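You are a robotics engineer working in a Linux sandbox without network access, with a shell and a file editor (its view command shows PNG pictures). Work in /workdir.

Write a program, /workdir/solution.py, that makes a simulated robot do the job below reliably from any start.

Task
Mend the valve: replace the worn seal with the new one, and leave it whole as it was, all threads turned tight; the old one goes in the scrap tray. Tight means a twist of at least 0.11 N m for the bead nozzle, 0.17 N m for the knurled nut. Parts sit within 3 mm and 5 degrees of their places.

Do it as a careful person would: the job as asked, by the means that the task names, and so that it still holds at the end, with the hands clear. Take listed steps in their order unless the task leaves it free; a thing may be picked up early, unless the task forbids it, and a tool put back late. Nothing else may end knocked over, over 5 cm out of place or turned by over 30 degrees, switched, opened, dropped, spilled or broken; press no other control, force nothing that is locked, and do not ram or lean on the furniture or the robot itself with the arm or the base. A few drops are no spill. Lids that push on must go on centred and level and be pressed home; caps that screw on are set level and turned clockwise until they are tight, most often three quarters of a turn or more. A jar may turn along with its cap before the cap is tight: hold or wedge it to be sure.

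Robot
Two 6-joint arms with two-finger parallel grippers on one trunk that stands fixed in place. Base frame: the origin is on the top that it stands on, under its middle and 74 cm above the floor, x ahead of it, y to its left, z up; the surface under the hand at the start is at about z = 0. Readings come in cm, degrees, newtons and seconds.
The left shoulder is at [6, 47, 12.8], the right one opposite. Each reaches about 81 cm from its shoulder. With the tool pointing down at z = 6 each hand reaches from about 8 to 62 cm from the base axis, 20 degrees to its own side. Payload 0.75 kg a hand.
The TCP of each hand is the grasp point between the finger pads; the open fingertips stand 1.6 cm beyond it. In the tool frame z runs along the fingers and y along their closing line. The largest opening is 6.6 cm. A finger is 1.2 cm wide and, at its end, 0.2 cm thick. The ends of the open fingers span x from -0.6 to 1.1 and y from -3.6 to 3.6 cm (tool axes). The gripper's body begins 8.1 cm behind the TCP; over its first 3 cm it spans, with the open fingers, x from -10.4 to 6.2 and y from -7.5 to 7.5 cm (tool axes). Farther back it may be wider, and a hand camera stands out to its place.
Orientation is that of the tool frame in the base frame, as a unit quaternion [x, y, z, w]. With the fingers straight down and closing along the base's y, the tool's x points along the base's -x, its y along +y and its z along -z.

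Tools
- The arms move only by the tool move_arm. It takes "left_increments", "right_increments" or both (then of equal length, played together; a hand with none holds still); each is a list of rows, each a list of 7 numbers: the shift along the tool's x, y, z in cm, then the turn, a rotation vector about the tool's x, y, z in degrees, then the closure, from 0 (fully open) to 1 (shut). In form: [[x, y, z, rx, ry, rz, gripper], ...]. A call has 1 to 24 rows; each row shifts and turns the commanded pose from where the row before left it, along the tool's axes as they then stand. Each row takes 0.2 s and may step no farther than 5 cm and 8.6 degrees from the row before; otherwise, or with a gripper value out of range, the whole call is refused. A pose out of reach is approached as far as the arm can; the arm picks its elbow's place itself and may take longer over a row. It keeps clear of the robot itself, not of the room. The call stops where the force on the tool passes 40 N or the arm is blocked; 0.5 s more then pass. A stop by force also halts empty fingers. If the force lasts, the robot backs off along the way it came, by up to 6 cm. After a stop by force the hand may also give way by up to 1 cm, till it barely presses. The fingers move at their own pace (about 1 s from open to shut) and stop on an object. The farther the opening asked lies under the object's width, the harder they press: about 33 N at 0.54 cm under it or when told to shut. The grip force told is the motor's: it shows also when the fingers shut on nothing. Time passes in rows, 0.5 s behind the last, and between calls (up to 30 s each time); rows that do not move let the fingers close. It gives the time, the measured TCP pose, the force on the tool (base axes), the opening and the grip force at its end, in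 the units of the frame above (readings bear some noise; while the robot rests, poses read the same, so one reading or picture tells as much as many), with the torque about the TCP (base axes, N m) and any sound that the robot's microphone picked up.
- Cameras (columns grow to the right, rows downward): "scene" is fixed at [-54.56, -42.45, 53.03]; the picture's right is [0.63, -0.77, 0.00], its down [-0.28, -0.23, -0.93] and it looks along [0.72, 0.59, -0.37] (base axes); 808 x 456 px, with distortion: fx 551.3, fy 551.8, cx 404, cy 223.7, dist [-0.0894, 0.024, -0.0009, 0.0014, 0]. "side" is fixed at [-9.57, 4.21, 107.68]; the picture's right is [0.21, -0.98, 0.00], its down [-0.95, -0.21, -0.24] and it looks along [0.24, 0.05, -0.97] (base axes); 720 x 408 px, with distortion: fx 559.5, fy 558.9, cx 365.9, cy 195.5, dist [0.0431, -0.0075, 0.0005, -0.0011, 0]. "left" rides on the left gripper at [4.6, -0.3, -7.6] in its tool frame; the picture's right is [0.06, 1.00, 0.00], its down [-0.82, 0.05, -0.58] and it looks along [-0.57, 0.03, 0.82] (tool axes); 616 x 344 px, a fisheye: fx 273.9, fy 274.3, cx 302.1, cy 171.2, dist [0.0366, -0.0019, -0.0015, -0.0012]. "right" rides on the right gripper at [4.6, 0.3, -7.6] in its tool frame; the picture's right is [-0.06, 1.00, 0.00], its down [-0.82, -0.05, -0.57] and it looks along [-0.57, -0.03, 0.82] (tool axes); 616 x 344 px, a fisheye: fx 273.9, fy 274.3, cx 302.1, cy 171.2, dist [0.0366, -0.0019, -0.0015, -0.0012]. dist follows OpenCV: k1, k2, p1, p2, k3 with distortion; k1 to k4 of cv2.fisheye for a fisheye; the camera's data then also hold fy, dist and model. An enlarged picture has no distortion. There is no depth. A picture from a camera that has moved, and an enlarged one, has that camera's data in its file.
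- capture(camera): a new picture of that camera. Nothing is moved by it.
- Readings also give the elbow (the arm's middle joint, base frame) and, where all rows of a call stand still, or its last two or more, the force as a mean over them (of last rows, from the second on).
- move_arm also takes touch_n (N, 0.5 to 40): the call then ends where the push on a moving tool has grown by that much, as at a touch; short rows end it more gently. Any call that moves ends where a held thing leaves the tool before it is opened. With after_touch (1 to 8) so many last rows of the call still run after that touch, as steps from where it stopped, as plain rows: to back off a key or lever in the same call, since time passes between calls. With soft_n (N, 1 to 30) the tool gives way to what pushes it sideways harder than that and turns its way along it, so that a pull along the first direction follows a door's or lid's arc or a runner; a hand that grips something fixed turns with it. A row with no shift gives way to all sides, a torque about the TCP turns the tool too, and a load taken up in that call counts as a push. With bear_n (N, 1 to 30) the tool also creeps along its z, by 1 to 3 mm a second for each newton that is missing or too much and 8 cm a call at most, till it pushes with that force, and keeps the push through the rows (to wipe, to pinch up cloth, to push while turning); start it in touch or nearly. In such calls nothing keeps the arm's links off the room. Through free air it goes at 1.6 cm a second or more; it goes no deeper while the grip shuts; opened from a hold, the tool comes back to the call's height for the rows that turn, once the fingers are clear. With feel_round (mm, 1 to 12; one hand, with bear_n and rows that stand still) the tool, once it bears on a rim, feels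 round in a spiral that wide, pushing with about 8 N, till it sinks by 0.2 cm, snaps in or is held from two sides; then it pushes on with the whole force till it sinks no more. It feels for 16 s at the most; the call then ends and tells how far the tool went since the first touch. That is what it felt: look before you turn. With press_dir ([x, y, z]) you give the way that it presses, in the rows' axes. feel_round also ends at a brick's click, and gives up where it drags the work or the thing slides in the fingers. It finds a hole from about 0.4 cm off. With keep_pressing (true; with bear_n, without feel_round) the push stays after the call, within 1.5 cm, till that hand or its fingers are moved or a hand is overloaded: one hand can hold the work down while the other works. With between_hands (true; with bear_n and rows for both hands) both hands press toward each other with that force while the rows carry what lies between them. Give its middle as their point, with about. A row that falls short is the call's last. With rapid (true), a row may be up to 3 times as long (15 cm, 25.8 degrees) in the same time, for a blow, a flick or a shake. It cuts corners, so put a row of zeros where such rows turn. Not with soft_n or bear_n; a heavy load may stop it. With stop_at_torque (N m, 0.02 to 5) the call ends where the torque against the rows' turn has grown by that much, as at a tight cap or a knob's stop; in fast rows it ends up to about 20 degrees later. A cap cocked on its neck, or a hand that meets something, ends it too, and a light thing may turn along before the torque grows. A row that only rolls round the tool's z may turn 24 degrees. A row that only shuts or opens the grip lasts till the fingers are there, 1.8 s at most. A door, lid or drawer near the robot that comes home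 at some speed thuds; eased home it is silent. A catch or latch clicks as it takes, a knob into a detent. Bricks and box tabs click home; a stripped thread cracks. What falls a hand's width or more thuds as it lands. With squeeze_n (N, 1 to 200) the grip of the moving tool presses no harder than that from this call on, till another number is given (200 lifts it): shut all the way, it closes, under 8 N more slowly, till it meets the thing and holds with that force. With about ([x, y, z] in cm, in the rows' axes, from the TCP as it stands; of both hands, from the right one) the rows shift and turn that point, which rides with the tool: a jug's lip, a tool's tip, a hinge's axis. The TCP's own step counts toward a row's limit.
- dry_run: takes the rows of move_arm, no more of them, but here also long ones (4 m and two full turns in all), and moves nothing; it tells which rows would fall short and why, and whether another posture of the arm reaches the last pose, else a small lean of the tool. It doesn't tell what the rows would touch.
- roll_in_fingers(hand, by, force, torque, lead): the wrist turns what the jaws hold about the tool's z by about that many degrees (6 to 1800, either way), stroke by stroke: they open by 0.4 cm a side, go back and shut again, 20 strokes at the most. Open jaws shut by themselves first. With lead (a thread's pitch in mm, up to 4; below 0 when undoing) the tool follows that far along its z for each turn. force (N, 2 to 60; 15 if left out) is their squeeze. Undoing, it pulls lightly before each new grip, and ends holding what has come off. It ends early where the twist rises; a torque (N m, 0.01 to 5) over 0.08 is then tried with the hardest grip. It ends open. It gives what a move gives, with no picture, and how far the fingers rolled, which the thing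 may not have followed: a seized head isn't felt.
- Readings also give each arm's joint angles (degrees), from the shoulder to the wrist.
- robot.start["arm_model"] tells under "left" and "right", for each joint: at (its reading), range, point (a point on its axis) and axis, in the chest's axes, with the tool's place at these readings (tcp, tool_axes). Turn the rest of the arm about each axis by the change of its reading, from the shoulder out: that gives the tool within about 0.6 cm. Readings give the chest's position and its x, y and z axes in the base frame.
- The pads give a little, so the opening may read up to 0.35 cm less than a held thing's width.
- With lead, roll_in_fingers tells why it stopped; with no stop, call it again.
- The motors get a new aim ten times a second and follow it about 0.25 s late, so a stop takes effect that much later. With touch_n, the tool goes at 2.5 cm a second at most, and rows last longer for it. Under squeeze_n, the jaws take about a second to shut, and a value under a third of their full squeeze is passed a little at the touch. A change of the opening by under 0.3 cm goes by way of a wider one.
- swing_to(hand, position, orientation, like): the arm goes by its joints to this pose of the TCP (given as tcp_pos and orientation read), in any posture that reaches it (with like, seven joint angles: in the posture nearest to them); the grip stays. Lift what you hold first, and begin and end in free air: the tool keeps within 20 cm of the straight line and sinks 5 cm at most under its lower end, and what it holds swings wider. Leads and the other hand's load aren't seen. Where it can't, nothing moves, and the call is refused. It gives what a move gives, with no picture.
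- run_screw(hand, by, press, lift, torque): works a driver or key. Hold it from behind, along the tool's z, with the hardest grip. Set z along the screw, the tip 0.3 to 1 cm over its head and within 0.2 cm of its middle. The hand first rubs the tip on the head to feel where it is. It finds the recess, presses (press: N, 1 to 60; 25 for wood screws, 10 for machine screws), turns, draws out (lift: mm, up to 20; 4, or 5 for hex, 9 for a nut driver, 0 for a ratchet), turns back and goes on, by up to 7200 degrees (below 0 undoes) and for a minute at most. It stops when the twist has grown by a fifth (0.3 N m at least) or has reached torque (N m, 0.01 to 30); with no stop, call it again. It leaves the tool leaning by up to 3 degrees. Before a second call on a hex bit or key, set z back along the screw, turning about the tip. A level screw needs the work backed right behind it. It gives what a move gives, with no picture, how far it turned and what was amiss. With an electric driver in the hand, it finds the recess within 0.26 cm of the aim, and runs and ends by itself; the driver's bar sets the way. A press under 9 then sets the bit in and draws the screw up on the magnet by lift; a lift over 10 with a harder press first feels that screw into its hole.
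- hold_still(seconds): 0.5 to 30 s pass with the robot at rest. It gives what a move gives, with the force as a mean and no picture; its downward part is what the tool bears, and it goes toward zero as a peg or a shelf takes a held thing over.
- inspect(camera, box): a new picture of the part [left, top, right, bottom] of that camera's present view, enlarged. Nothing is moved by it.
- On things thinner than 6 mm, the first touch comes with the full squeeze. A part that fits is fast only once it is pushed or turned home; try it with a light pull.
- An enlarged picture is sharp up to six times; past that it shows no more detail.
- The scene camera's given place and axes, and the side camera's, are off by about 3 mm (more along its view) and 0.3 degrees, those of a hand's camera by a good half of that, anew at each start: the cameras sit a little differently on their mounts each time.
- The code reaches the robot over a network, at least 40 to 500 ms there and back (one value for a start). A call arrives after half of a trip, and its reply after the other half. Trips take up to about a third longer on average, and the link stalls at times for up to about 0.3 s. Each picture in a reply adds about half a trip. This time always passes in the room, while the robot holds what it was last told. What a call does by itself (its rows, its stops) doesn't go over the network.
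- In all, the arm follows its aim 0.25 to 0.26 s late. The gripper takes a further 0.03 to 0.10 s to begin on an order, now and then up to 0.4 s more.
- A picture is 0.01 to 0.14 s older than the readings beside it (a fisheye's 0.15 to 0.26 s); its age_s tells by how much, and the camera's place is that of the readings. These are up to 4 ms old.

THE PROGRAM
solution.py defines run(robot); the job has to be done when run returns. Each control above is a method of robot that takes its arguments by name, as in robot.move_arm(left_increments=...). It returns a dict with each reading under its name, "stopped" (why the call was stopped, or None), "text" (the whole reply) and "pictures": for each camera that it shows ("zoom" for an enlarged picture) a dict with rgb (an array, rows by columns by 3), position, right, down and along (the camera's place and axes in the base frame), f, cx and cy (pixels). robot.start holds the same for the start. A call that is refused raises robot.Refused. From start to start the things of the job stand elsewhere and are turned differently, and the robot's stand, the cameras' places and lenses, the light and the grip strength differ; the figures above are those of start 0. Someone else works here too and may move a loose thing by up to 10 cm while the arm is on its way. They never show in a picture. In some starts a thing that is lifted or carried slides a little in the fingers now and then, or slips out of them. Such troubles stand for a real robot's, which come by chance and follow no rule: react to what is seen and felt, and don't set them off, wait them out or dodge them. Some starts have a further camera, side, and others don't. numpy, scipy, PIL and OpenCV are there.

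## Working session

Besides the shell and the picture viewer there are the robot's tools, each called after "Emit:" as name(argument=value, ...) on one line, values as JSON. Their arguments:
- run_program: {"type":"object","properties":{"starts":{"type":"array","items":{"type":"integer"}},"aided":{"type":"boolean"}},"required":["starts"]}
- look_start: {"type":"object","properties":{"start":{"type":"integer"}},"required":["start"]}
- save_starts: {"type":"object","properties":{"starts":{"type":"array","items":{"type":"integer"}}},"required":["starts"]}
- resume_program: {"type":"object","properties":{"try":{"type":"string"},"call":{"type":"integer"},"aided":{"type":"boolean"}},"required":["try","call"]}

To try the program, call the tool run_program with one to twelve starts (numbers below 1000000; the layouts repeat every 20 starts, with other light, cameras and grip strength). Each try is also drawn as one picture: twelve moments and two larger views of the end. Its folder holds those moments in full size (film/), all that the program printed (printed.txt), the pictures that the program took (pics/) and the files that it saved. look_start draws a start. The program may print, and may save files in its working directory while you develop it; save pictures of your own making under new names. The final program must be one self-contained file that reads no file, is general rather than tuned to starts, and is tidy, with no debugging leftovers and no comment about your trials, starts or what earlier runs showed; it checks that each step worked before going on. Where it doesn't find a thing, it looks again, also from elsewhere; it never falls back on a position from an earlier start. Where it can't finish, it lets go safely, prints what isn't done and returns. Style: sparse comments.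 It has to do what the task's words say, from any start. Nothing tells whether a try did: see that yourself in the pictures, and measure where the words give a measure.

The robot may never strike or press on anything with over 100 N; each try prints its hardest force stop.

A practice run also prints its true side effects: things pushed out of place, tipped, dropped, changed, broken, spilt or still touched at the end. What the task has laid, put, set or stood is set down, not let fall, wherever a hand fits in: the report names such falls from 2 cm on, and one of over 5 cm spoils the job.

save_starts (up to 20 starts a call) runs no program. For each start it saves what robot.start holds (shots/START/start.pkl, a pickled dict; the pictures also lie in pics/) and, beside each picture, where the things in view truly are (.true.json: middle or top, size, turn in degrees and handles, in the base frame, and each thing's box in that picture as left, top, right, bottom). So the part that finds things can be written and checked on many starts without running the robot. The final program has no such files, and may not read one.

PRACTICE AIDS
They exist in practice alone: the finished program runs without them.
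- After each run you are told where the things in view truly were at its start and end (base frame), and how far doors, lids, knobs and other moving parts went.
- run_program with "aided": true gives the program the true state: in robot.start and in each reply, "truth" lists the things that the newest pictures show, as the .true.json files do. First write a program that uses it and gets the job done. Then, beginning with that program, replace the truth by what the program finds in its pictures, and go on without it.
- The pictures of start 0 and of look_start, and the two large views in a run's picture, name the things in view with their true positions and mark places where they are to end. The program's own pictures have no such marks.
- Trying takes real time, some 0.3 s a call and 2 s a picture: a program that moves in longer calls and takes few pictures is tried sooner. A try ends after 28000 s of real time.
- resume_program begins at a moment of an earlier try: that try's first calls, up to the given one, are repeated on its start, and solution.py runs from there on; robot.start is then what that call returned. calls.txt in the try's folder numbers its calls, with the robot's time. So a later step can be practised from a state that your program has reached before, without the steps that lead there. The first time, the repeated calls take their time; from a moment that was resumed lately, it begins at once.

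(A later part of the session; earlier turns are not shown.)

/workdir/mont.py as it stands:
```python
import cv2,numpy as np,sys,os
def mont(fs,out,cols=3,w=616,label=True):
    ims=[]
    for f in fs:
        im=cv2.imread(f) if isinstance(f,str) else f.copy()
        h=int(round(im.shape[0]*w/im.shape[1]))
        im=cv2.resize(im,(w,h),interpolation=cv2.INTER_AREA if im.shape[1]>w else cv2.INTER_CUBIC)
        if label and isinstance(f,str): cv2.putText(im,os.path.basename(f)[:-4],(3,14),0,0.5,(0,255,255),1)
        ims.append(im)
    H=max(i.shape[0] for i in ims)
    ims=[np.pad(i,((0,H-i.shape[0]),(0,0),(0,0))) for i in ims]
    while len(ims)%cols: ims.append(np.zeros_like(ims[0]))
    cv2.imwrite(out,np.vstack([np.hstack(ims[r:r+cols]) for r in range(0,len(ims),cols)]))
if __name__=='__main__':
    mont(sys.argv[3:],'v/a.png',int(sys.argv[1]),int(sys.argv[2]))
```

```bash
cd /workdir && cat src/e_job.py; cat mk.sh dev.py devlib.py cfg.py
```

```text
# ---------------------------------------------------------------- the job

SWING = 96
NUT_TORQUE, NOZZLE_TORQUE = .17, .11


class Job(Bench):

    def holding(self, T, yaw=None):
        """The tool's pose that holds its part at T; a round part leaves the yaw free."""
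        arm = self.arm
        U = inv(arm.grasp)
        return T @ U if arm.held.long else pose(*T[:3, 3], rz=(arm.yaw if yaw is None else yaw) - heading(U)) @ U

    def gripping(self, part, T, yaw):
        """The tool's pose for a grip on a part that stands at T."""
        return down(*T[:2, 3], T[2, 3] + part.grip, yaw) @ pose(-.25 * (part.shape is not NUT))

    def yaws(self, arm, part, T):
        if part.long:
            return sorted((heading(T) + 90, heading(T) - 90), key=lambda yaw: abs(wrap(yaw - arm.yaw)))
        return arm.yaw + spread(135, 15)

    def grip_for(self, arm, part, T, room=1.2):
        for yaw in self.yaws(arm, part, T):
            grip = self.gripping(part, T, yaw)
            tools = grip, arm.eased(raised(grip, 5))
            if all(clearance([(fingers(part.opening), U), (WRIST, U)], self.placed(part)) > room for U in tools) \
                    and arm.reaches(grip, 30):
                return grip
        return None

    def parking(self, part, arms):
        """A free place on the table near the valve where these arms can take the part again."""
        others = self.placed(part)
        toward = np.mean([arm.shoulder() for arm in arms], 0)
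        toward = 8 * toward / np.linalg.norm(toward)
        for gap, room in ((3.7, 1.8), (2.5, 1.2)):
            for x, y in sorted(grid(spread(30, 1.5), spread(33, 1.5)), key=lambda p: np.linalg.norm(p - toward)):
                T = pose(x, y)
                if clearance([(part.shape, T)], others) > gap and apply(self.arm.frame, T[:3, 3])[0] > 7:
                    grips = [self.grip_for(arm, part, T, room) for arm in arms]
                    if all(grip is not None and abs(wrap(heading(grip) - arm.yaw)) < 50
                           for grip, arm in zip(grips, arms)):
                        return T, heading(grips[0])
        raise Trouble(f'there is no room for the {part.name}')

    def shut_on(self, part):
        arm = self.arm
        arm.grip()
        if abs(arm.get('gripper_width') - part.width) > .35:
            raise Trouble(f'the fingers missed the {part.name}')
        grasp = inv(arm.tool()) @ part.pose
        middle = apply(grasp, [0, 0, min(part.grip - .8, part.height)])
        arm.held, arm.grasp, part.pose = part, pose(y=-middle[1]) @ grasp, None

    def let_go(self, T):
        """Open, rise, and see where the part has come to rest."""
        arm, part = self.arm, self.arm.held
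        arm.held, part.pose = None, T
        arm.grip(part.opening)
        self.back_off(5)
        view = arm.look()
        if part.on_valve():
            part.pose = None
            self.sight(view)
            part.pose = T
        if not self.spot(view, part, T):
            raise Trouble(f'the {part.name} is not where it was put')

    def back_off(self, by):
        here = self.arm.tool()
        self.arm.lift(raised(here, by), 2.)

    def pick(self, part):
        """Take a part from the table."""
        for _ in range(4):
            if part.pose is None:
                self.search(part)
            arm = self.arm
            grips = (self.grip_for(arm, part, part.pose, room) for room in (1.2, .6, .1))
            grip = next((grip for grip in grips if grip is not None), None)
            if grip is None:
                raise Trouble(f'the {arm.side} hand cannot get at the {part.name}')
            arm.grip(part.opening)
            yaw, over = heading(grip), min(part.height, 3.2) + 2.4 - part.grip
            self.travel(raised(grip, over + 4))
            for height in (over, 0):
                if not self.spot(arm.look(), part, part.pose):
                    self.search(part)
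                    break
                yaw += wrap(2 * (heading(part.pose) + 90 - yaw)) / 2 * part.long
                grip = self.gripping(part, part.pose, yaw)
                arm.settle(raised(grip, arm.tool()[2, 3] - grip[2, 3]))
                arm.tare()
                if not arm.lower(raised(grip, height), 1.5 if height else .7, 15 if height else 9):
                    raise Trouble(f'the fingers met something over the {part.name}')
            else:
                self.shut_on(part)
                self.back_off(3.5)
                return
        raise Trouble(f'the {part.name} keeps moving')

    def put(self, T, yaw):
        """Set the held part down on the table or in the tray."""
        arm = self.arm
        self.travel(self.holding(raised(T, 4), yaw))
        self.measure(arm.look())
        arm.tare()
        if not arm.lower(self.holding(raised(T, .9), yaw), 1., 15):
            raise Trouble(f'something lies under the {arm.held.name}')
        arm.tare()
        arm.lower(self.holding(raised(T, -.7), yaw), .3, 4)
        here = arm.tool() @ arm.grasp
        self.let_go(pose(*here[:2, 3], T[2, 3], rz=heading(here)))

    def park(self, arms=None):
        self.put(*self.parking(self.arm.held, arms or [self.arm]))

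    def reach_into_valve(self, part, grip):
        """Lower the open fingers round a part of the valve."""
        arm = self.arm
        arm.grip(part.opening)
        top = 14.6 if part.shape is NUT else 13.3
        self.travel(raised(grip, top + 4 - grip[2, 3]), .15)
        view = arm.look()
        if not self.sight(view):
            raise Trouble('the valve cannot be made out')
        arm.settle(raised(grip, arm.tool()[2, 3] - grip[2, 3]))
        arm.tare()
        if not arm.lower(grip, .9, 12):
            raise Trouble(f'the fingers met something over the {part.name}')

    def pull_off(self, part):
        """Draw a part up out of the valve."""
        arm = self.arm
        self.reach_into_valve(part, self.gripping(part, part.pose, self.yaws(arm, part, part.pose)[0]))
        self.shut_on(part)
        self.withdraw()

    def withdraw(self):
        arm, part = self.arm, self.arm.held
        for attempt in range(5):
            self.measure(arm.look())
            if arm.lift(self.holding(raised(part.home, max(part.entry, 12) + 1.8 - part.home[2, 3]))):
                return
            arm.shift(np.array([0, 0, -.5, 0, 0, 0]))
            arm.wiggle(.35 + .05 * attempt, 3 * part.long)
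        raise Trouble(f'the {part.name} sticks in the valve')

    def push_home(self, T, yaw=None):
        """Lower the held part into the valve, wiggling it where it catches."""
        arm, part = self.arm, self.arm.held
        at = lambda z: self.holding(raised(T, z - T[2, 3]), yaw)
        foot = lambda: (arm.tool() @ arm.grasp)[2, 3]
        self.travel(at(max(part.entry + 3, 15)), .15)
        for _ in range(5):
            view = arm.look()
            self.measure(view)
            if not part.long:
                self.sight(view)
            arm.settle(at(foot()), .12)
            arm.tare()
            if arm.lower(at(part.entry + .4), .5, 12):
                arm.tare()
                caught = []
                while len(caught) < 3 or caught[-3] - caught[-1] > .5:
                    arm.lower(at(T[2, 3] - .5), .3, 3.5, .16 if part.long else np.inf)
                    if foot() < T[2, 3] + .25:
                        return
                    caught.append(foot())
                    arm.wiggle(.3 + .1 * min(len(caught), 3), 3 * part.long)
                self.measure(arm.look())
                if foot() < T[2, 3] + .25:
                    return
            self.withdraw()
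            arm.lift(at(part.entry + 2.5))
        raise Trouble(f'the {part.name} does not go in')

    def fit_in(self, part):
        self.pick(part)
        aim = part.home
        if part is self.seat:
            aim = pose(*self.housing.pose[:2, 3] * .7) @ aim
        self.push_home(aim)
        self.let_go(part.home)
        if not part.seated():
            raise Trouble(f'the {part.name} is not seated')

    def unscrew(self, nut):
        arm = self.arm
        start = down(*nut.home[:2, 3], 14.5, arm.yaw - SWING / 2)
        self.reach_into_valve(nut, start)
        for strokes in (26, 3, 3, 4, 6):
            for stroke in range(strokes):
                if stroke % 6 == 0:
                    arm.settle(start, .12)
                arm.send(arm.rolling(-SWING, 0) + [[0] * 6 + [1]] + arm.rolling(SWING, nut.opening), squeeze_n=200)
            arm.settle(raised(start, .15), .12)
            nut.pose = raised(nut.home, .6)
            self.shut_on(nut)
            if arm.lift(raised(start, 2.2), .5, 10):
                return
            arm.lower(start, .5)
            arm.held, nut.pose = None, nut.home
            arm.grip(nut.opening)
        raise Trouble('a nut does not come off')

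    def screw_on(self, nut):
        arm = self.arm
        self.pick(nut)
        start = down(*nut.home[:2, 3], 14.3, arm.yaw + SWING / 2)
        self.push_home(raised(nut.home, .6), heading(start))
        arm.held, nut.pose = None, raised(nut.home, .6)
        arm.grip(nut.opening)
        twists = []
        for stroke in range(40):
            if stroke % 6 == 0:
                arm.settle(turned(start, -SWING * bool(stroke)), .12)
            back = arm.rolling(-SWING, nut.opening) + [[0] * 6 + [1 - nut.opening / OPEN]] if stroke else []
            arm.send(back + [[0] * 6 + [1]] + arm.rolling(SWING, 0)[-4:], squeeze_n=15)
            twists.append(arm.twist())
            if abs(arm.get('gripper_width') - nut.width) > .35:
                raise Trouble('the nut is not on its stud')
            if stroke > 3 and twists[-1] > np.median(twists) + .09:
                break
            if stroke % 6 == 5:
                arm.grip(nut.opening)
        arm.grip(nut.opening)
        nut.pose = nut.home
        self.tighten(nut, turned(start, -SWING / 2), SWING, NUT_TORQUE)
        self.back_off(4)
        view = arm.look()
        self.sight(view)
        if not (self.spot(view, nut, nut.home) and nut.seated()):
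            raise Trouble('the nut is not down on the plate')

    def tighten(self, part, T, swing, torque):
        """Twist clockwise in small steps till the wrist tells half as much again as this torque."""
        arm = self.arm
        for _ in range(6):
            arm.follow(arm.between(arm.tool(), turned(T, swing / 2)))
            arm.settle(turned(T, swing / 2), .1)
            idle = []
            for _ in range(3):
                arm.send(arm.rolling(3, part.opening))
                idle.append(arm.twist())
            arm.grip()
            twists = []
            while len(twists) < (swing - 10) / 4 and not min(twists[-2:] or [0]) > 1.5 * torque:
                arm.send(arm.rolling(4, 0))
                twists.append(arm.twist() - np.mean(idle[1:]))
            arm.grip(part.opening)
            if np.median(twists[-3:]) > 1.25 * torque:
                return
        raise Trouble(f'the {part.name} does not get tight')

    def tighten_nozzle(self):
        nozzle = Thing('bead nozzle', PLATE, width=2.1)
        grip = down(*self.plate.pose[:2, 3], 14, self.arm.yaw)
        self.reach_into_valve(nozzle, grip)
        self.tighten(nozzle, grip, 50, NOZZLE_TORQUE)
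        self.back_off(6)

    def tray_place(self, arm):
        for x, y in grid(spread(2, 1), spread(3, 1.5)):
            T = self.tray.pose @ pose(x, y)
            T = pose(*T[:2, 3], .4)
            grip = self.grip_for(arm, self.worn, T, .3)
            if grip is not None:
                return T, heading(grip)
        raise Trouble('the scrap tray is out of reach')

    def scrap(self):
        self.search(self.tray)
        self.pick(self.worn)
        self.travel(self.aiming(np.array([*self.tray.pose[:2, 3], 1.]), 12, self.arm.yaw), 1.)
        view = self.arm.look()
        if not self.spot(view, self.tray, self.tray.pose):
            self.search(self.tray)
        self.put(*self.tray_place(self.arm))

    def centre_arm(self):
        return max(self.arms, key=lambda arm: round(arm.bend(down(0, 0, 18, 0)) + (arm is self.arms[0]) * 5))

    def steps(self):
        def start():
            if not self.find_valve():
                raise Trouble('the valve is nowhere to be seen')
            self.use(self.centre_arm())

        def fetch():
            self.search(self.seal)
            if self.grip_for(self.centre_arm(), self.seal, self.seal.pose) is None:
                self.pick(self.seal)
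                self.park([self.arm, self.centre_arm()])

        def off(part):
            self.use(self.nearest(down(*part.home[:2, 3], 17.5, 0)) if part in self.nuts else self.centre_arm())
            (self.unscrew if part in self.nuts else self.pull_off)(part)
            self.park([self.arm, self.arms[1]] if part is self.worn else None)
            part.keeper = self.arm

        def on(part):
            self.use(part.keeper if part in self.nuts else self.centre_arm())
            (self.screw_on if part in self.nuts else self.fit_in)(part)

        def nozzle():
            self.use(self.nearest(down(0, 0, 18, 0)))
            self.tighten_nozzle()

        def finish():
            self.rest(self.arm)

        P = functools.partial
        nuts = self.nuts[::1 if self.arms[0].frame[1, 3] > 2 else -1]
        return [start, fetch, *[P(off, p) for p in (*self.nuts, self.plate, self.seat, self.housing, self.worn)],
                *[P(on, p) for p in (self.seal, self.housing, self.seat, self.plate, *self.nuts[::-1])],
                nozzle, self.scrap, finish]


def run(robot):
    job = Job(robot)
    for step in job.steps():
        step()
#!/bin/sh
cd /workdir
cat src/a_geo.py src/b_vis.py src/c_arm.py src/d_bench.py src/e_job.py > final.py
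if [ "$1" = final ]; then cp final.py solution.py; else cat final.py dev.py > solution.py; fi
python3 -m py_compile solution.py && (python3 -m pyflakes final.py 2>/dev/null; wc -l final.py)


# ================================================================ development only
import os, pickle, time, traceback, glob
np.set_printoptions(suppress=True, linewidth=250, precision=2)
exec(open('/workdir/devlib.py').read())
CFG=dict(stop=99,verbose=True);exec(open('/workdir/cfg.py').read())
class Spy:
    def __init__(s,robot): s.robot=robot;s.start=robot.start;s.Refused=robot.Refused;s.n=0;s.clock=robot.start['clock'];s.truth={};s.last=robot.start
    def __getattr__(s,name):
        def f(**k):
            r=getattr(s.robot,name)(**k);s.n+=1;s.clock=r.get('clock',s.clock)
            if 'truth' in r: s.truth=r['truth']
            if name=='inspect' or name=='capture': s.pic=list(r['pictures'].values())[0]
            if r.get('stopped'): log('STOP',r['stopped'][:150])
            for l in r['text'].split('\n'):
                if any(w in l for w in('thud','crack','click','sound','heard','short')): log('TEXT',l[:200])
            return r
        return f
SPY=JOB=None;NP=[0]
LOG=open('log.txt','w')
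def log(*a): print('%4d %6.1f'%(SPY.n,SPY.clock),*a,flush=True,file=LOG)
def brief(T): return 'p%s t%s y%.1f'%(T[:3,3],np.degrees(T[:2,2]*np.sign(T[2,2])).round(1),heading(T))
def truth_of(name):
    name={'new seal':'seal'}.get(name,name);V=JOB.V
    return [((np.array(t['centre'])-V).round(2).tolist(),t['yaw']+90,t['tilt']) for t in SPY.truth if t['name']==name and 'centre' in t] if V is not None else []
def overlay(view,things,tag,others=()):
    im=(255*(view.rgb/255.)**.8).astype(np.uint8)
    if things:
        for u,w in view.project(view.outline(things,others)[:,:3]).round().astype(int): im[max(w-1,0):w+1,max(u-1,0):u+1]=(255,255,0)
    cv2.putText(im,'%d %s'%(SPY.n,tag),(5,20),0,.6,(255,0,0),2)
    cv2.imwrite('o%04d_%s.jpg'%(SPY.n,tag.split()[0]),im[...,::-1],[1,88])
def wrapm(cls,name,after=None,before=None):
    f=getattr(cls,name)
    def g(self,*a,**k):
        st=before(self,*a,**k) if before else None
        r=f(self,*a,**k)
        if after: after(self,r,st,*a,**k)
        return r
    setattr(cls,name,g)
def _vi(self,r,st,picture,*a,**k): self.rgb=picture['rgb'];self.meta={k:v for k,v in picture.items() if k!='rgb'};self.q=[]
wrapm(View,'__init__',_vi)
wrapm(View,'fit',lambda s,r,st,*a,**k:s.q.append(round(float(r[1]),2)))
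wrapm(View,'share',lambda s,r,st,*a,**k:s.q.append('sh%.2f'%r))
def _look(arm,view,st,*a,**k):
    pickle.dump(dict(jpg=cv2.imencode('.jpg',view.rgb,[1,97])[1],meta=view.meta,camera=view.camera,tool=view.tool,joints=view.joints,side=arm.side,width=arm.get('gripper_width'),held=arm.held and arm.held.name,grasp=arm.grasp,table=view.table,truth=SPY.truth,V=JOB.V,poses=[t.pose for t in JOB.things],frame=arm.frame),open('v%04d.pkl'%SPY.n,'wb'))
wrapm(Arm,'look',_look)
def _sight(s,r,cam,view,*a,**k):
    log('sight',s.arm.side,r,view.q,'corr',vector(pose(z=-11)@cam@inv(view.camera)@pose(z=11)),'left',vector(pose(z=-11)@inv(s.arm.frame)@s.arm.place(view.joints+s.arm.learnt[:6])@s.arm.lens@pose(*s.arm.learnt[6:12])@inv(view.camera)@pose(z=11)));overlay(view,s.valve(),'sight');view.q=[]
wrapm(Bench,'sight',_sight,lambda s,view,*a,**k:view.camera)
def _spot(s,r,st,view,thing,T,*a,**k):
    log('spot',thing.name,r,view.q,brief(thing.pose) if r else '','exp',T[:3,3],'TRUE',truth_of(thing.name));overlay(view,[(thing.shape,thing.pose if r else T)],'spot %s %s'%(thing.name,r),s.placed(thing));view.q=[]
wrapm(Bench,'spot',_spot)
def _meas(s,r,g0,view,*a,**k):
    a=s.arm;T=view.tool@a.grasp;P=pose(.3,0,.8)
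    log('measure',a.held.name,view.q,'slid',vector(inv(P)@a.grasp@inv(g0)@P),'g',a.grasp[:3,3],'tilt %.1f'%np.degrees(a.grasp[0,2]),brief(T),'TRUE',truth_of(a.held.name));v=view.screens;view.screens=v[:1];overlay(view,v[1:],'measure');view.screens=v;view.q=[]
wrapm(Bench,'measure',_meas,lambda s,*a,**k:s.arm.grasp)
def _hints(s,r,st,view,thing): log('hints',thing.name,[T[:2,3] for T in r[:4]]);overlay(view,[(thing.shape,T) for T in r[:4]],'hints '+thing.name)
wrapm(Bench,'hints',_hints)
wrapm(Bench,'find_leaflet',lambda s,r,st,view:(log('leaflet',s.leaflet.pose is not None and (s.leaflet.pose@pose(9.65))[:2,3],s.leaflet.pose is not None and heading(s.leaflet.pose),truth_of('leaflet')),overlay(view,[(LEAFLET,s.leaflet.pose)] if s.leaflet.pose is not None else [],'leaflet')))
wrapm(Bench,'calibrate',lambda s,r,st:log('calib',s.arm.side,s.arm.learnt,s.arm.frame[:2,3]))
wrapm(Bench,'travel',lambda s,r,st,goal,*a:log('travel',s.arm.side,brief(goal),'miss',offset(s.arm.tool(),s.arm.eased(goal)),'calls',SPY.n-st),lambda s,*a:SPY.n)
def state(a):
    T=a.tool();return brief(T@a.grasp if a.held else T),'load',a.load(),'F',a.get('force'),'Mz',a.twist(),'w',a.get('gripper_width'),a.get('grip_force')
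if CFG['verbose']: wrapm(Arm,'advance',lambda s,r,st,*a:log('   adv',*state(s)))
for n in('lower','lift','wiggle','grip'): wrapm(Arm,n,lambda s,r,st,*a,n=n,**k:log(' ',n,r,*state(s)))
def _send(s,r,st,rows,**k):
    if len(rows) and abs(np.array(rows)[:,:5]).max()==0 and abs(np.array(rows)[:,5]).max()>0: log('   roll',brief(s.tool()),'Mz',s.twist(),'F',s.get('force'),'w',s.get('gripper_width'),s.get('grip_force'))
wrapm(Arm,'send',_send)
for n in('pick','put','pull_off','withdraw','push_home','unscrew','screw_on','tighten','search','rest'):
    wrapm(Job,n,None,lambda s,*a,n=n,**k:log('>>',n,*[getattr(x,'name',getattr(x,'side','')) for x in a]))
def dump(job):
    ix=lambda t:job.things.index(t)
    enc=lambda v:('T',ix(v)) if isinstance(v,Thing) else ('A',job.arms.index(v)) if isinstance(v,Arm) else ('V',v)
    return dict(arm=enc(job.arm),V=job.V,things=[{k:enc(v) for k,v in vars(t).items() if k in('pose','keeper')} for t in job.things],
        arms=[{k:enc(v) for k,v in vars(a).items() if k not in('robot','reply')} for a in job.arms])
def load(job,d):
    dec=lambda e:job.things[e[1]] if e[0]=='T' else job.arms[e[1]] if e[0]=='A' else e[1]
    job.arm=dec(d['arm']);job.V=d['V']
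    for o,s in zip(job.things+job.arms,d['things']+d['arms']):
        for k,v in s.items(): setattr(o,k,dec(v))
def run(robot):
    global SPY,JOB
    first=0;ck=None;t0=time.time()
    if 'arm_model' not in robot.start or robot.start['clock']>1:
        ck=pickle.load(open(CFG['resume'],'rb'));robot.start.setdefault('arm_model',ck['model']);robot.start['pictures']={c:None for c in ck['cams']}
    SPY=Spy(robot);JOB=job=Job(SPY);job.V=None
    for t in robot.start.get('truth',[]):
        if t['name']=='nozzle plate': job.V=np.array([*t['centre'][:2],0])
    if ck: load(job,ck['job']);first=ck['step'];SPY.n=ck['n']
    log('begin',time.strftime('%X'),job.V,list(robot.start['pictures']))
    try:
        for i,step in enumerate(job.steps()):
            if i<first: continue
            pickle.dump(dict(job=dump(job),step=i,n=SPY.n,model=robot.start['arm_model'],cams=list(robot.start['pictures'])),open('ck%02d_call%d.pkl'%(i,SPY.n),'wb'))
            if i>=CFG['stop']: break
            log('==== step',i,'real %.0f cpu %.0f'%(time.time()-t0,time.process_time()));step()
        log('DONE',time.strftime('%X'));print('done, real %.0f'%(time.time()-t0))
    except Exception as e:
        print('step',i,repr(e),'real %.0f'%(time.time()-t0));traceback.print_exc(file=LOG);log('FAILED',time.strftime('%X'))
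```

```bash
cd /workdir && for s in 0 4; do echo == $s; grep -v "   roll\|   adv" runs/024_start$s/log.txt | tail -32 | cut -c1-260; done
```

```text
== 0
Traceback (most recent call last):
  File "<string>", line 91, in run
  File "solution.py", line 1240, in off
    (self.unscrew if part in self.nuts else self.pull_off)(part)
    ~~~~~~~~~~~~~~~~~~~~~~~~~~~~~~~~~~~~~~~~~~~~~~~~~~~~~~^^^^^^
  File "<string>", line 31, in g
  File "solution.py", line 1079, in pull_off
    self.withdraw()
    ~~~~~~~~~~~~~^^
  File "<string>", line 31, in g
  File "solution.py", line 1085, in withdraw
    if arm.lift(self.holding(raised(part.home, max(part.entry, 12) + 1.8 - part.home[2, 3]))):
       ~~~~~~~~^^^^^^^^^^^^^^^^^^^^^^^^^^^^^^^^^^^^^^^^^^^^^^^^^^^^^^^^^^^^^^^^^^^^^^^^^^^^^^
  File "<string>", line 31, in g
  File "solution.py", line 680, in lift
    self.advance(raised(T, .3), step)
    ~~~~~~~~~~~~^^^^^^^^^^^^^^^^^^^^^
  File "<string>", line 31, in g
  File "solution.py", line 660, in advance
    self.shift(offset(self.eased(raised(T, z - T[2, 3])), here) * [.5, .5, 1, .5, .5, .5], max(.2, step / 2))
    ~~~~~~~~~~^^^^^^^^^^^^^^^^^^^^^^^^^^^^^^^^^^^^^^^^^^^^^^^^^^^^^^^^^^^^^^^^^^^^^^^^^^^^^^^^^^^^^^^^^^^^^^^
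  File "solution.py", line 638, in shift
    self.through([nudged(self.aim, offset(wanted, self.reading()))], pace)
    ~~~~~~~~~~~~^^^^^^^^^^^^^^^^^^^^^^^^^^^^^^^^^^^^^^^^^^^^^^^^^^^^^^^^^^
  File "solution.py", line 631, in through
    self.send(rows)
    ~~~~~~~~~^^^^^^
  File "<string>", line 31, in g
  File "solution.py", line 618, in send
    raise Slipped(f'the {self.held.name} slipped out of the fingers')
<run_path>.Slipped: the nozzle plate slipped out of the fingers
 201  354.9 FAILED 18:15:20
== 4
 418  677.2   grip None p[-12.11  -0.37   7.72] t[ 0.1 -0.3] y-90.2 load [-1.2   0.08] F [1.1, -2.4, -2.0] Mz -0.04 w 3.19 0.0
 419  679.2 travel left p[ -9.11 -13.69   8.43] t[-0.  0.] y-90.0 miss [ 0.06  0.11  0.49  0.42  0.12 -0.14] calls 1
 421  680.4 spot new seal True [0.78, 'sh0.97'] p[ -9.11 -13.41  -0.09] t[-0.1  0. ] y45.1 exp [ -9.11 -13.44   0.03] TRUE [([-9.1, -13.5, 1.0], 264.0, 0)]
 425  685.9   lower True p[ -8.96 -13.65   4.19] t[-0.1 -0.2] y-90.0 load [2.2  0.17] F [1.3, -4.8, 0.9] Mz -0.02 w 3.19 0.1
 427  687.1 spot new seal True [0.76, 'sh0.99'] p[ -9.07 -13.41  -0.02] t[-0.3  0.3] y45.1 exp [ -9.11 -13.41  -0.09] TRUE [([-9.1, -13.5, 1.0], 264.0, 0)]
 432  693.9   lower True p[ -9.06 -13.71   2.17] t[-0.1  0.3] y-89.9 load [-0.3   0.02] F [0.3, 0.7, 0.7] Mz -0.02 w 3.19 0.2
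 433  695.2   grip None p[ -9.05 -13.7    2.11] t[-0.1  0.3] y-89.9 load [ 2.   -0.22] F [-1.0, 2.9, 3.0] Mz -0.02 w 1.84 32.9
 436  699.1   lift True p[ -9.16 -13.21   3.33] t[-0.  -0.6] y45.0 load [-5.7   0.01] F [0.3, -0.5, -2.7] Mz 0.0 w 1.84 33.5
 436  699.1 >> push_home 
 441  706.3 travel left p[ 0.   -0.3  17.13] t[ 0.2 -0. ] y-90.0 miss [ 0.05  0.09 -0.01 -0.02 -0.1   0.14] calls 5
 443  707.5 measure new seal [0.69, 0.69] slid [ 0.1   0.   -0.11 -0.26 -4.56 -0.  ] g [0.29 0.02 2.01] tilt 4.6 p[ 0.06  0.11 15.12] t[-0.3  4.5] y45.3 TRUE [([0.1, 0.1, 16.0], 264.0, 0)]
 443  707.5 sight left True [0.81] corr [ 0.    0.03 -0.01  0.04  0.02  0.01] left [ 0.    0.03 -0.    0.04  0.01  0.01]
 454  723.4   lower True p[-0.04  0.02 11.31] t[ 0.1 -0.1] y45.1 load [4.4  0.24] F [0.2, -1.2, 2.0] Mz 0.01 w 1.89 32.7
 462  732.6   lower False p[0.05 0.04 9.16] t[0.  0.1] y45.1 load [ 6.2  -0.07] F [-0.4, 0.1, 8.2] Mz 0.0 w 1.89 32.7
 463  736.9   wiggle None p[0.   0.07 8.21] t[-0.1 -0.3] y45.2 load [-5.4  -0.33] F [0.2, 1.9, -3.4] Mz -0.01 w 1.85 33.3
 470  744.9   lower False p[0.04 0.05 7.22] t[-0.1  0.3] y45.0 load [ 6.4  -0.25] F [-3.7, 9.7, 8.4] Mz -0.02 w 1.85 33.0
 471  746.8   grip None p[ 0.04 -0.38  9.21] t[ 0.3 -4.3] y-90.0 load [-2.4 -0.2] F [-0.6, 0.4, -0.4] Mz -0.04 w 3.25 0.1
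 475  751.7   lift True p[ 0.02 -0.48 14.42] t[ 0.6 -4.7] y-90.1 load [-2.   -0.06] F [0.7, -0.2, -2.4] Mz 0.01 w 3.25 0.0
 477  752.9 sight left True [0.77] corr [-0.    0.01  0.01  0.   -0.07  0.02] left [-0.    0.01  0.    0.   -0.06  0.02]
 477  752.9 spot new seal False [0.78, 'sh0.00']  exp [0. 0. 7.] TRUE [([0.0, 0.0, 8.0], 263.0, 0)]
Traceback (most recent call last):
  File "<string>", line 91, in run
  File "solution.py", line 1246, in on
    (self.screw_on if part in self.nuts else self.fit_in)(part)
    ~~~~~~~~~~~~~~~~~~~~~~~~~~~~~~~~~~~~~~~~~~~~~~~~~~~~~^^^^^^
  File "solution.py", line 1126, in fit_in
    self.let_go(part.home)
    ~~~~~~~~~~~^^^^^^^^^^^
  File "solution.py", line 1009, in let_go
    raise Trouble(f'the {part.name} is not where it was put')
<run_path>.Trouble: the new seal is not where it was put
 477  752.9 FAILED 18:24:31
```

```bash
cd /workdir && for s in 10 15; do echo == $s; grep -v "   roll" runs/024_start$s/log.txt | tail -28 | cut -c1-220; done
```

```text
== 10
 312  547.0   grip None p[ 12.05 -10.09   7.69] t[ 1.1 -0.3] y90.0 load [-1.7  -0.02] F [5.0, 3.6, 0.1] Mz -0.01 w 3.19 0.0
 316  553.0 travel right p[ 0.    0.25 17.3 ] t[-0. -0.] y90.0 miss [ 0.02 -0.02 -0.29 -0.42  0.08 -0.31] calls 4
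 318  554.4 sight right True [0.75] corr [-0.01  0.01  0.01  0.02  0.03 -0.02] left [-0.01  0.01  0.    0.02  0.03 -0.01]
 319  557.1    adv p[ 0.    0.25 16.09] t[0.1 0.4] y89.8 load [0.7  0.09] F [6.2, 8.2, 2.2] Mz 0.0 w 3.19 0.1
 320  558.6    adv p[-0.06  0.34 15.2 ] t[0. 0.] y90.1 load [0.1 0.1] F [5.7, 7.5, 1.6] Mz -0.02 w 3.19 0.1
 321  560.1    adv p[-0.07  0.28 14.24] t[-0.1 -0.1] y90.0 load [-0.6   0.09] F [5.4, 7.4, 0.9] Mz -0.02 w 3.19 0.1
 322  561.5    adv p[-0.09  0.22 13.44] t[0. 0.] y90.2 load [0.6  0.11] F [6.0, 7.9, 2.1] Mz -0.02 w 3.19 0.1
 323  563.0    adv p[-0.12  0.24 12.6 ] t[-0.1 -0.1] y90.1 load [-0.6   0.09] F [5.3, 7.8, 0.9] Mz 0.01 w 3.19 0.0
 324  564.5    adv p[-0.07  0.29 12.05] t[-0.2 -0.4] y90.1 load [-0.2   0.07] F [3.4, 6.0, 1.3] Mz 0.0 w 3.19 0.0
 325  565.8    adv p[-0.03  0.32 11.48] t[-0.4 -0.7] y90.1 load [-0.6   0.09] F [3.1, 3.9, 0.9] Mz -0.02 w 3.19 0.1
 326  567.0    adv p[-0.02  0.33 11.01] t[-0.5 -0.8] y90.2 load [0.3  0.09] F [1.5, 3.1, 1.8] Mz 0.0 w 3.19 0.1
 327  568.3    adv p[-0.09  0.21 10.43] t[-0.6 -0.7] y89.8 load [-0.1  -0.02] F [-1.4, -0.8, 1.4] Mz -0.03 w 3.19 0.1
 328  569.6    adv p[-0.08  0.18  9.19] t[0.2 0.2] y89.8 load [-2.   -0.11] F [-3.1, -4.0, -0.5] Mz -0.01 w 3.19 0.2
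 328  569.6   lower True p[-0.08  0.18  9.19] t[0.2 0.2] y89.8 load [-2.   -0.11] F [-3.1, -4.0, -0.5] Mz -0.01 w 3.19 0.2
 329  571.0   grip None p[0.17 0.04 9.16] t[0.1 0.3] y89.7 load [-0.1   0.03] F [-0.4, -0.5, 1.4] Mz -0.03 w 2.44 32.9
Traceback (most recent call last):
  File "<string>", line 91, in run
  File "solution.py", line 1240, in off
    (self.unscrew if part in self.nuts else self.pull_off)(part)
    ~~~~~~~~~~~~~~~~~~~~~~~~~~~~~~~~~~~~~~~~~~~~~~~~~~~~~~^^^^^^
  File "<string>", line 31, in g
  File "solution.py", line 1078, in pull_off
    self.shut_on(part)
    ~~~~~~~~~~~~^^^^^^
  File "solution.py", line 992, in shut_on
    raise Trouble(f'the fingers missed the {part.name}')
<run_path>.Trouble: the fingers missed the worn seal
 329  571.0 FAILED 18:20:26
== 15
 337  526.0 travel right p[ 0.    0.25 17.3 ] t[-0. -0.] y90.0 miss [ 0.05 -0.01 -0.19 -0.56 -0.01  0.02] calls 4
 339  527.2 sight right True [0.79] corr [-0.   -0.02 -0.01  0.03  0.04  0.03] left [-0.   -0.02 -0.01  0.03  0.03  0.03]
 340  529.3    adv p[ 0.01  0.36 15.25] t[0.5 1. ] y90.3 load [2.1  0.06] F [5.1, 10.8, 2.1] Mz 0.02 w 3.23 0.0
 341  530.6    adv p[ 0.01  0.21 14.23] t[0.4 0.8] y90.2 load [2.7  0.05] F [5.4, 10.2, 2.7] Mz 0.04 w 3.23 0.1
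 342  531.9    adv p[ 0.05  0.27 13.47] t[0.1 0.3] y90.2 load [2.   0.04] F [4.7, 9.1, 2.0] Mz 0.0 w 3.23 0.0
 343  533.1    adv p[ 0.01  0.19 12.58] t[-0. -0.] y90.2 load [2.8  0.07] F [4.6, 8.3, 2.8] Mz 0.02 w 3.23 0.1
 344  534.2    adv p[ 0.02  0.22 12.  ] t[-0.2 -0.2] y90.1 load [2.1  0.01] F [4.0, 8.0, 2.1] Mz 0.02 w 3.23 0.1
 345  535.3    adv p[ 0.05  0.23 11.25] t[-0.1 -0.3] y90.1 load [1.5  0.04] F [3.5, 6.8, 1.5] Mz 0.03 w 3.23 0.1
 346  536.4    adv p[ 0.02  0.2  10.7 ] t[-0.1 -0.3] y90.1 load [1.6  0.06] F [3.0, 4.8, 1.6] Mz 0.04 w 3.23 0.1
 347  537.5    adv p[ 0.02  0.23 10.06] t[-0.3 -0.6] y90.0 load [0.9  0.02] F [2.4, 3.8, 0.9] Mz 0.04 w 3.23 0.1
 348  538.6    adv p[0.01 0.22 9.62] t[-0.2 -0.6] y89.7 load [-1.   -0.23] F [-1.5, -3.9, -1.0] Mz -0.02 w 3.23 0.1
 349  539.5    adv p[0.05 0.28 9.57] t[-0.3 -0.7] y89.7 load [1.6  0.04] F [1.1, 0.9, 1.6] Mz 0.04 w 3.23 0.1
 350  540.3    adv p[-0.02  0.17  8.88] t[0.1 0.1] y89.8 load [-0.6 -0.2] F [-4.0, -5.6, -0.6] Mz -0.02 w 3.23 0.0
 350  540.3   lower True p[-0.02  0.17  8.88] t[0.1 0.1] y89.8 load [-0.6 -0.2] F [-4.0, -5.6, -0.6] Mz -0.02 w 3.23 0.0
 351  541.6   grip None p[-0.03  0.24  8.85] t[0.1 0.1] y89.8 load [5.8  0.04] F [0.4, 2.9, 5.8] Mz 0.0 w 2.47 33.3
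Traceback (most recent call last):
  File "<string>", line 91, in run
  File "solution.py", line 1240, in off
    (self.unscrew if part in self.nuts else self.pull_off)(part)
    ~~~~~~~~~~~~~~~~~~~~~~~~~~~~~~~~~~~~~~~~~~~~~~~~~~~~~~^^^^^^
  File "<string>", line 31, in g
  File "solution.py", line 1078, in pull_off
    self.shut_on(part)
    ~~~~~~~~~~~~^^^^^^
  File "solution.py", line 992, in shut_on
    raise Trouble(f'the fingers missed the {part.name}')
<run_path>.Trouble: the fingers missed the worn seal
 351  541.6 FAILED 18:20:01
```

```bash
cd /workdir && grep -v "   roll" runs/024_start0/log.txt | grep -B32 Traceback | cut -c1-240; ls runs/024_start0 | tail -30; python3 mont.py 2 700 $(ls runs/024_start0/o*.jpg | tail -2) $(ls runs/024_start4/o*.jpg | tail -2)
```

```text
 169  314.6   lower True p[ -1.55 -17.91   0.95] t[ 0.1 -0.2] y48.0 load [ 0.   -0.02] F [0.0, 0.7, 2.0] Mz -0.05 w 2.35 32.3
 170  315.7    adv p[ -1.5  -18.02   0.41] t[-0.1  0.5] y47.8 load [-1.4  -0.07] F [0.5, 0.0, 0.6] Mz -0.01 w 2.35 33.1
 171  316.8    adv p[ -1.49 -18.09   0.22] t[-0.2  0.1] y48.0 load [-0.5   0.03] F [-0.5, 2.0, 1.5] Mz -0.01 w 2.35 33.1
 172  317.9    adv p[ -1.43 -17.97   0.03] t[-0.2 -0.2] y48.0 load [-0.8   0.02] F [-0.4, 0.9, 1.2] Mz 0.03 w 2.35 33.4
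 173  319.0    adv p[ -1.44 -17.97  -0.13] t[-0.2 -0.2] y48.0 load [10.6   0.04] F [-0.6, -4.1, 12.6] Mz 0.08 w 2.35 32.8
 173  319.0   lower False p[ -1.44 -17.97  -0.13] t[-0.2 -0.2] y48.0 load [10.6   0.04] F [-0.6, -4.1, 12.6] Mz 0.08 w 2.35 32.8
 174  320.9   grip None p[ -1.53 -18.16   2.04] t[-0.3  0.6] y90.1 load [-1.8  -0.16] F [-0.7, -0.4, 0.2] Mz 0.0 w 3.76 0.0
 175  322.0    adv p[ -1.7  -18.79   2.94] t[0.3 2. ] y90.2 load [-3.6  -0.03] F [-1.1, 0.3, -3.4] Mz 0.0 w 3.76 0.1
 176  323.3    adv p[ -1.55 -18.44   4.98] t[-0.1  1.7] y89.9 load [-2.9  -0.05] F [0.4, 0.1, -2.7] Mz -0.01 w 3.76 0.0
 177  324.4    adv p[ -1.54 -18.38   6.87] t[-0.2  1.1] y89.8 load [-3.8  -0.02] F [0.0, 0.1, -3.6] Mz 0.03 w 3.76 0.0
 177  324.4   lift True p[ -1.54 -18.38   6.87] t[-0.2  1.1] y89.8 load [-3.8  -0.02] F [0.0, 0.1, -3.6] Mz 0.03 w 3.76 0.0
 179  325.6 spot knurled nut True [0.72, 'sh0.77'] p[ -1.54 -18.04  -0.04] t[-0.1 -0. ] y48.0 exp [ -1.44 -17.97   0.  ] TRUE [([-1.4, -18.1, 1.0], -17.0, 0), ([-7.5, -15.2, 1.0], 64.0, 0)]
 179  325.6 ==== step 4 real 490 cpu 32
 179  325.6 >> pull_off nozzle plate
 180  327.4   grip None p[ -1.5  -18.27   6.97] t[-0.3  0.9] y89.8 load [-3.2   0.07] F [0.9, 0.7, -3.0] Mz 0.0 w 5.25 0.1
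 184  333.3 travel right p[ 0.    0.25 17.3 ] t[-0. -0.] y90.0 miss [ 0.09 -0.06  0.04 -0.2  -0.1  -0.34] calls 4
 186  334.4 sight right True [0.77] corr [-0.01  0.    0.   -0.02 -0.03  0.04] left [-0.01  0.    0.   -0.02 -0.02  0.03]
 187  336.8    adv p[ 0.12  0.59 17.02] t[-0.2 -0.4] y89.5 load [3.7  0.21] F [0.2, 1.0, 1.6] Mz -0.01 w 5.25 0.1
 188  338.2    adv p[-0.05  0.37 15.55] t[-0.   0.1] y90.1 load [2.7  0.16] F [0.4, 3.9, 0.6] Mz 0.0 w 5.25 0.0
 189  339.5    adv p[-0.12  0.47 15.09] t[ 0.2 -0.1] y90.4 load [4.2 0.2] F [-0.3, 2.2, 2.1] Mz 0.02 w 5.25 0.1
 190  340.8    adv p[-0.14  0.37 14.12] t[ 0.2 -0. ] y90.2 load [4.1  0.21] F [0.2, 2.5, 2.0] Mz 0.02 w 5.25 0.0
 191  342.1    adv p[-0.13  0.36 13.36] t[ 0.2 -0.4] y90.2 load [4.3 0.2] F [0.6, 2.0, 2.2] Mz 0.0 w 5.25 0.1
 192  343.4    adv p[-0.07  0.21 12.6 ] t[ 0.  -0.2] y89.9 load [4.4  0.19] F [0.3, 1.5, 2.3] Mz -0.03 w 5.25 0.0
 193  344.5    adv p[ 0.02  0.26 12.03] t[ 0. -0.] y89.8 load [4.7  0.21] F [-0.4, 0.4, 2.6] Mz -0.03 w 5.25 0.0
 193  344.5   lower True p[ 0.02  0.26 12.03] t[ 0. -0.] y89.8 load [4.7  0.21] F [-0.4, 0.4, 2.6] Mz -0.03 w 5.25 0.0
 194  345.9   grip None p[ 0.06  0.25 11.88] t[-0.1  0.1] y89.8 load [5.1  0.01] F [-0.5, -2.8, 3.0] Mz -0.02 w 3.95 33.1
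 194  345.9 >> withdraw
 196  347.1 measure nozzle plate [0.77, 0.77] slid [ 0.   -0.05 -0.02 -0.16  0.05  0.12] g [ 0.25 -0.04  1.66] tilt 0.1 p[-0.04  0.04 10.18] t[ 0.2 -0. ] y-0.0 TRUE [([0.0, 0.0, 11.6], 0.0, 0)]
 197  349.6    adv p[ 0.06 -0.09 10.25] t[0.2 0.3] y-0.1 load [-9.9  -0.16] F [0.3, -0.4, -6.5] Mz 0.02 w 3.95 33.1
 198  350.9    adv p[ 0.01 -0.08 10.87] t[0.3 0.5] y-0.0 load [-9.9  -0.12] F [-0.7, -1.2, -6.5] Mz -0.01 w 3.95 32.4
 199  352.0    adv p[ 0.03 -0.07 11.08] t[0.3 0.7] y-0.2 load [-10.    -0.12] F [-0.1, 1.0, -6.6] Mz 0.05 w 3.95 32.0
 200  353.1    adv p[ 0.03 -0.08 11.39] t[-0.   0.8] y-0.2 load [-11.2   -0.12] F [0.3, 2.7, -7.8] Mz -0.02 w 3.95 32.7
Traceback (most recent call last):
o0020_sight.jpg
o0022_hints.jpg
o0025_hints.jpg
o0028_spot.jpg
o0033_sight.jpg
o0083_measure.jpg
o0098_spot.jpg
o0106_sight.jpg
o0166_measure.jpg
o0179_spot.jpg
o0186_sight.jpg
o0196_measure.jpg
pics
printed.txt
solution.py
v0007.pkl
v0009.pkl
v0014.pkl
v0017.pkl
v0020.pkl
v0025.pkl
v0028.pkl
v0033.pkl
v0083.pkl
v0098.pkl
v0106.pkl
v0166.pkl
v0179.pkl
v0186.pkl
v0196.pkl
```

View /workdir/v/a.png

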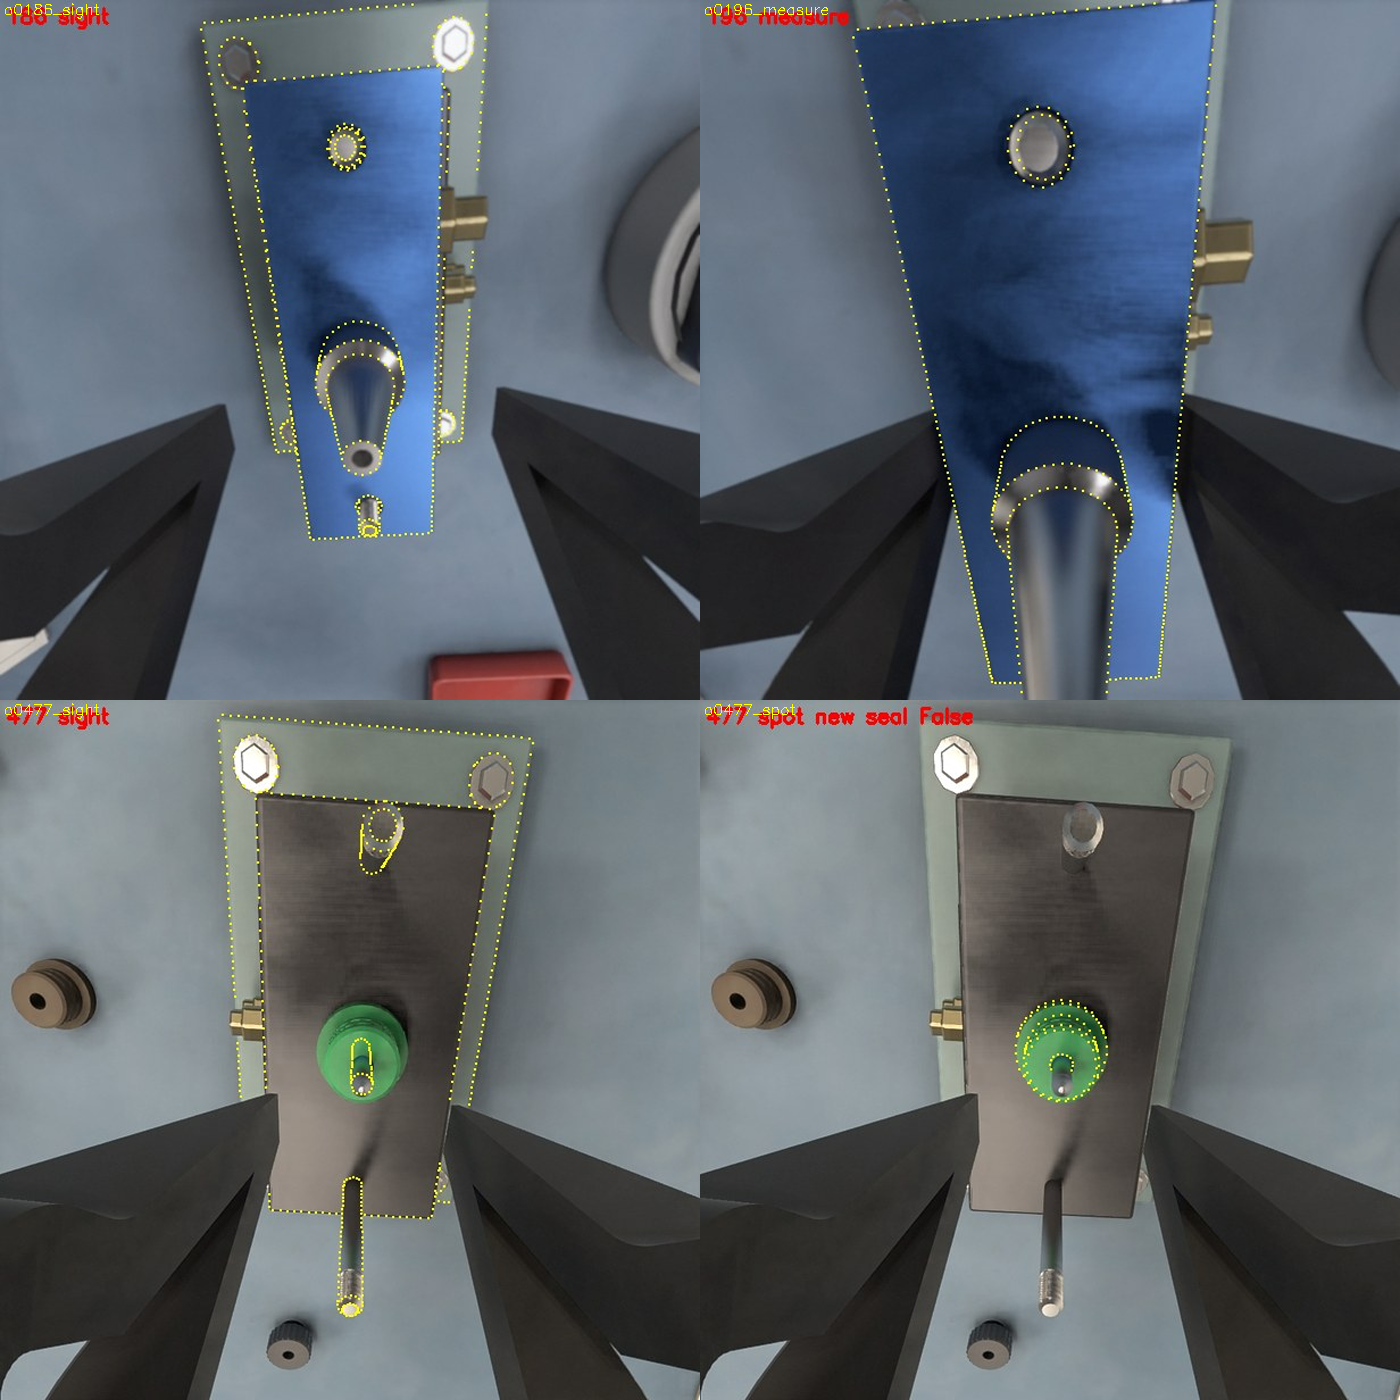

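```bash
cd /workdir && tail -6 runs/024_start0/calls.txt | cut -c1-400; cat runs/024_start0/printed.txt; ls runs/024_start0/film; ls runs/ | tail -14; python3 mont.py 2 700 $(ls runs/024_start0/film/* | tail -3)
```

```text
196 347.2 s inspect
197 349.6 s move_arm
198 350.9 s move_arm
199 352.0 s move_arm
200 353.1 s move_arm
201 354.9 s move_arm
step 4 Slipped('the nozzle plate slipped out of the fingers') real 539
00_0s.png
01_17s.png
02_34s.png
03_59s.png
04_83s.png
05_101s.png
06_129s.png
07_155s.png
08_195s.png
09_245s.png
10_288s.png
11_355s.png
018_start9
019_start9
020_start9
021_start9
022_start9
023_start0
023_start6
023_start9
024_start0
024_start10
024_start15
024_start4
024_start6
024_start9
```

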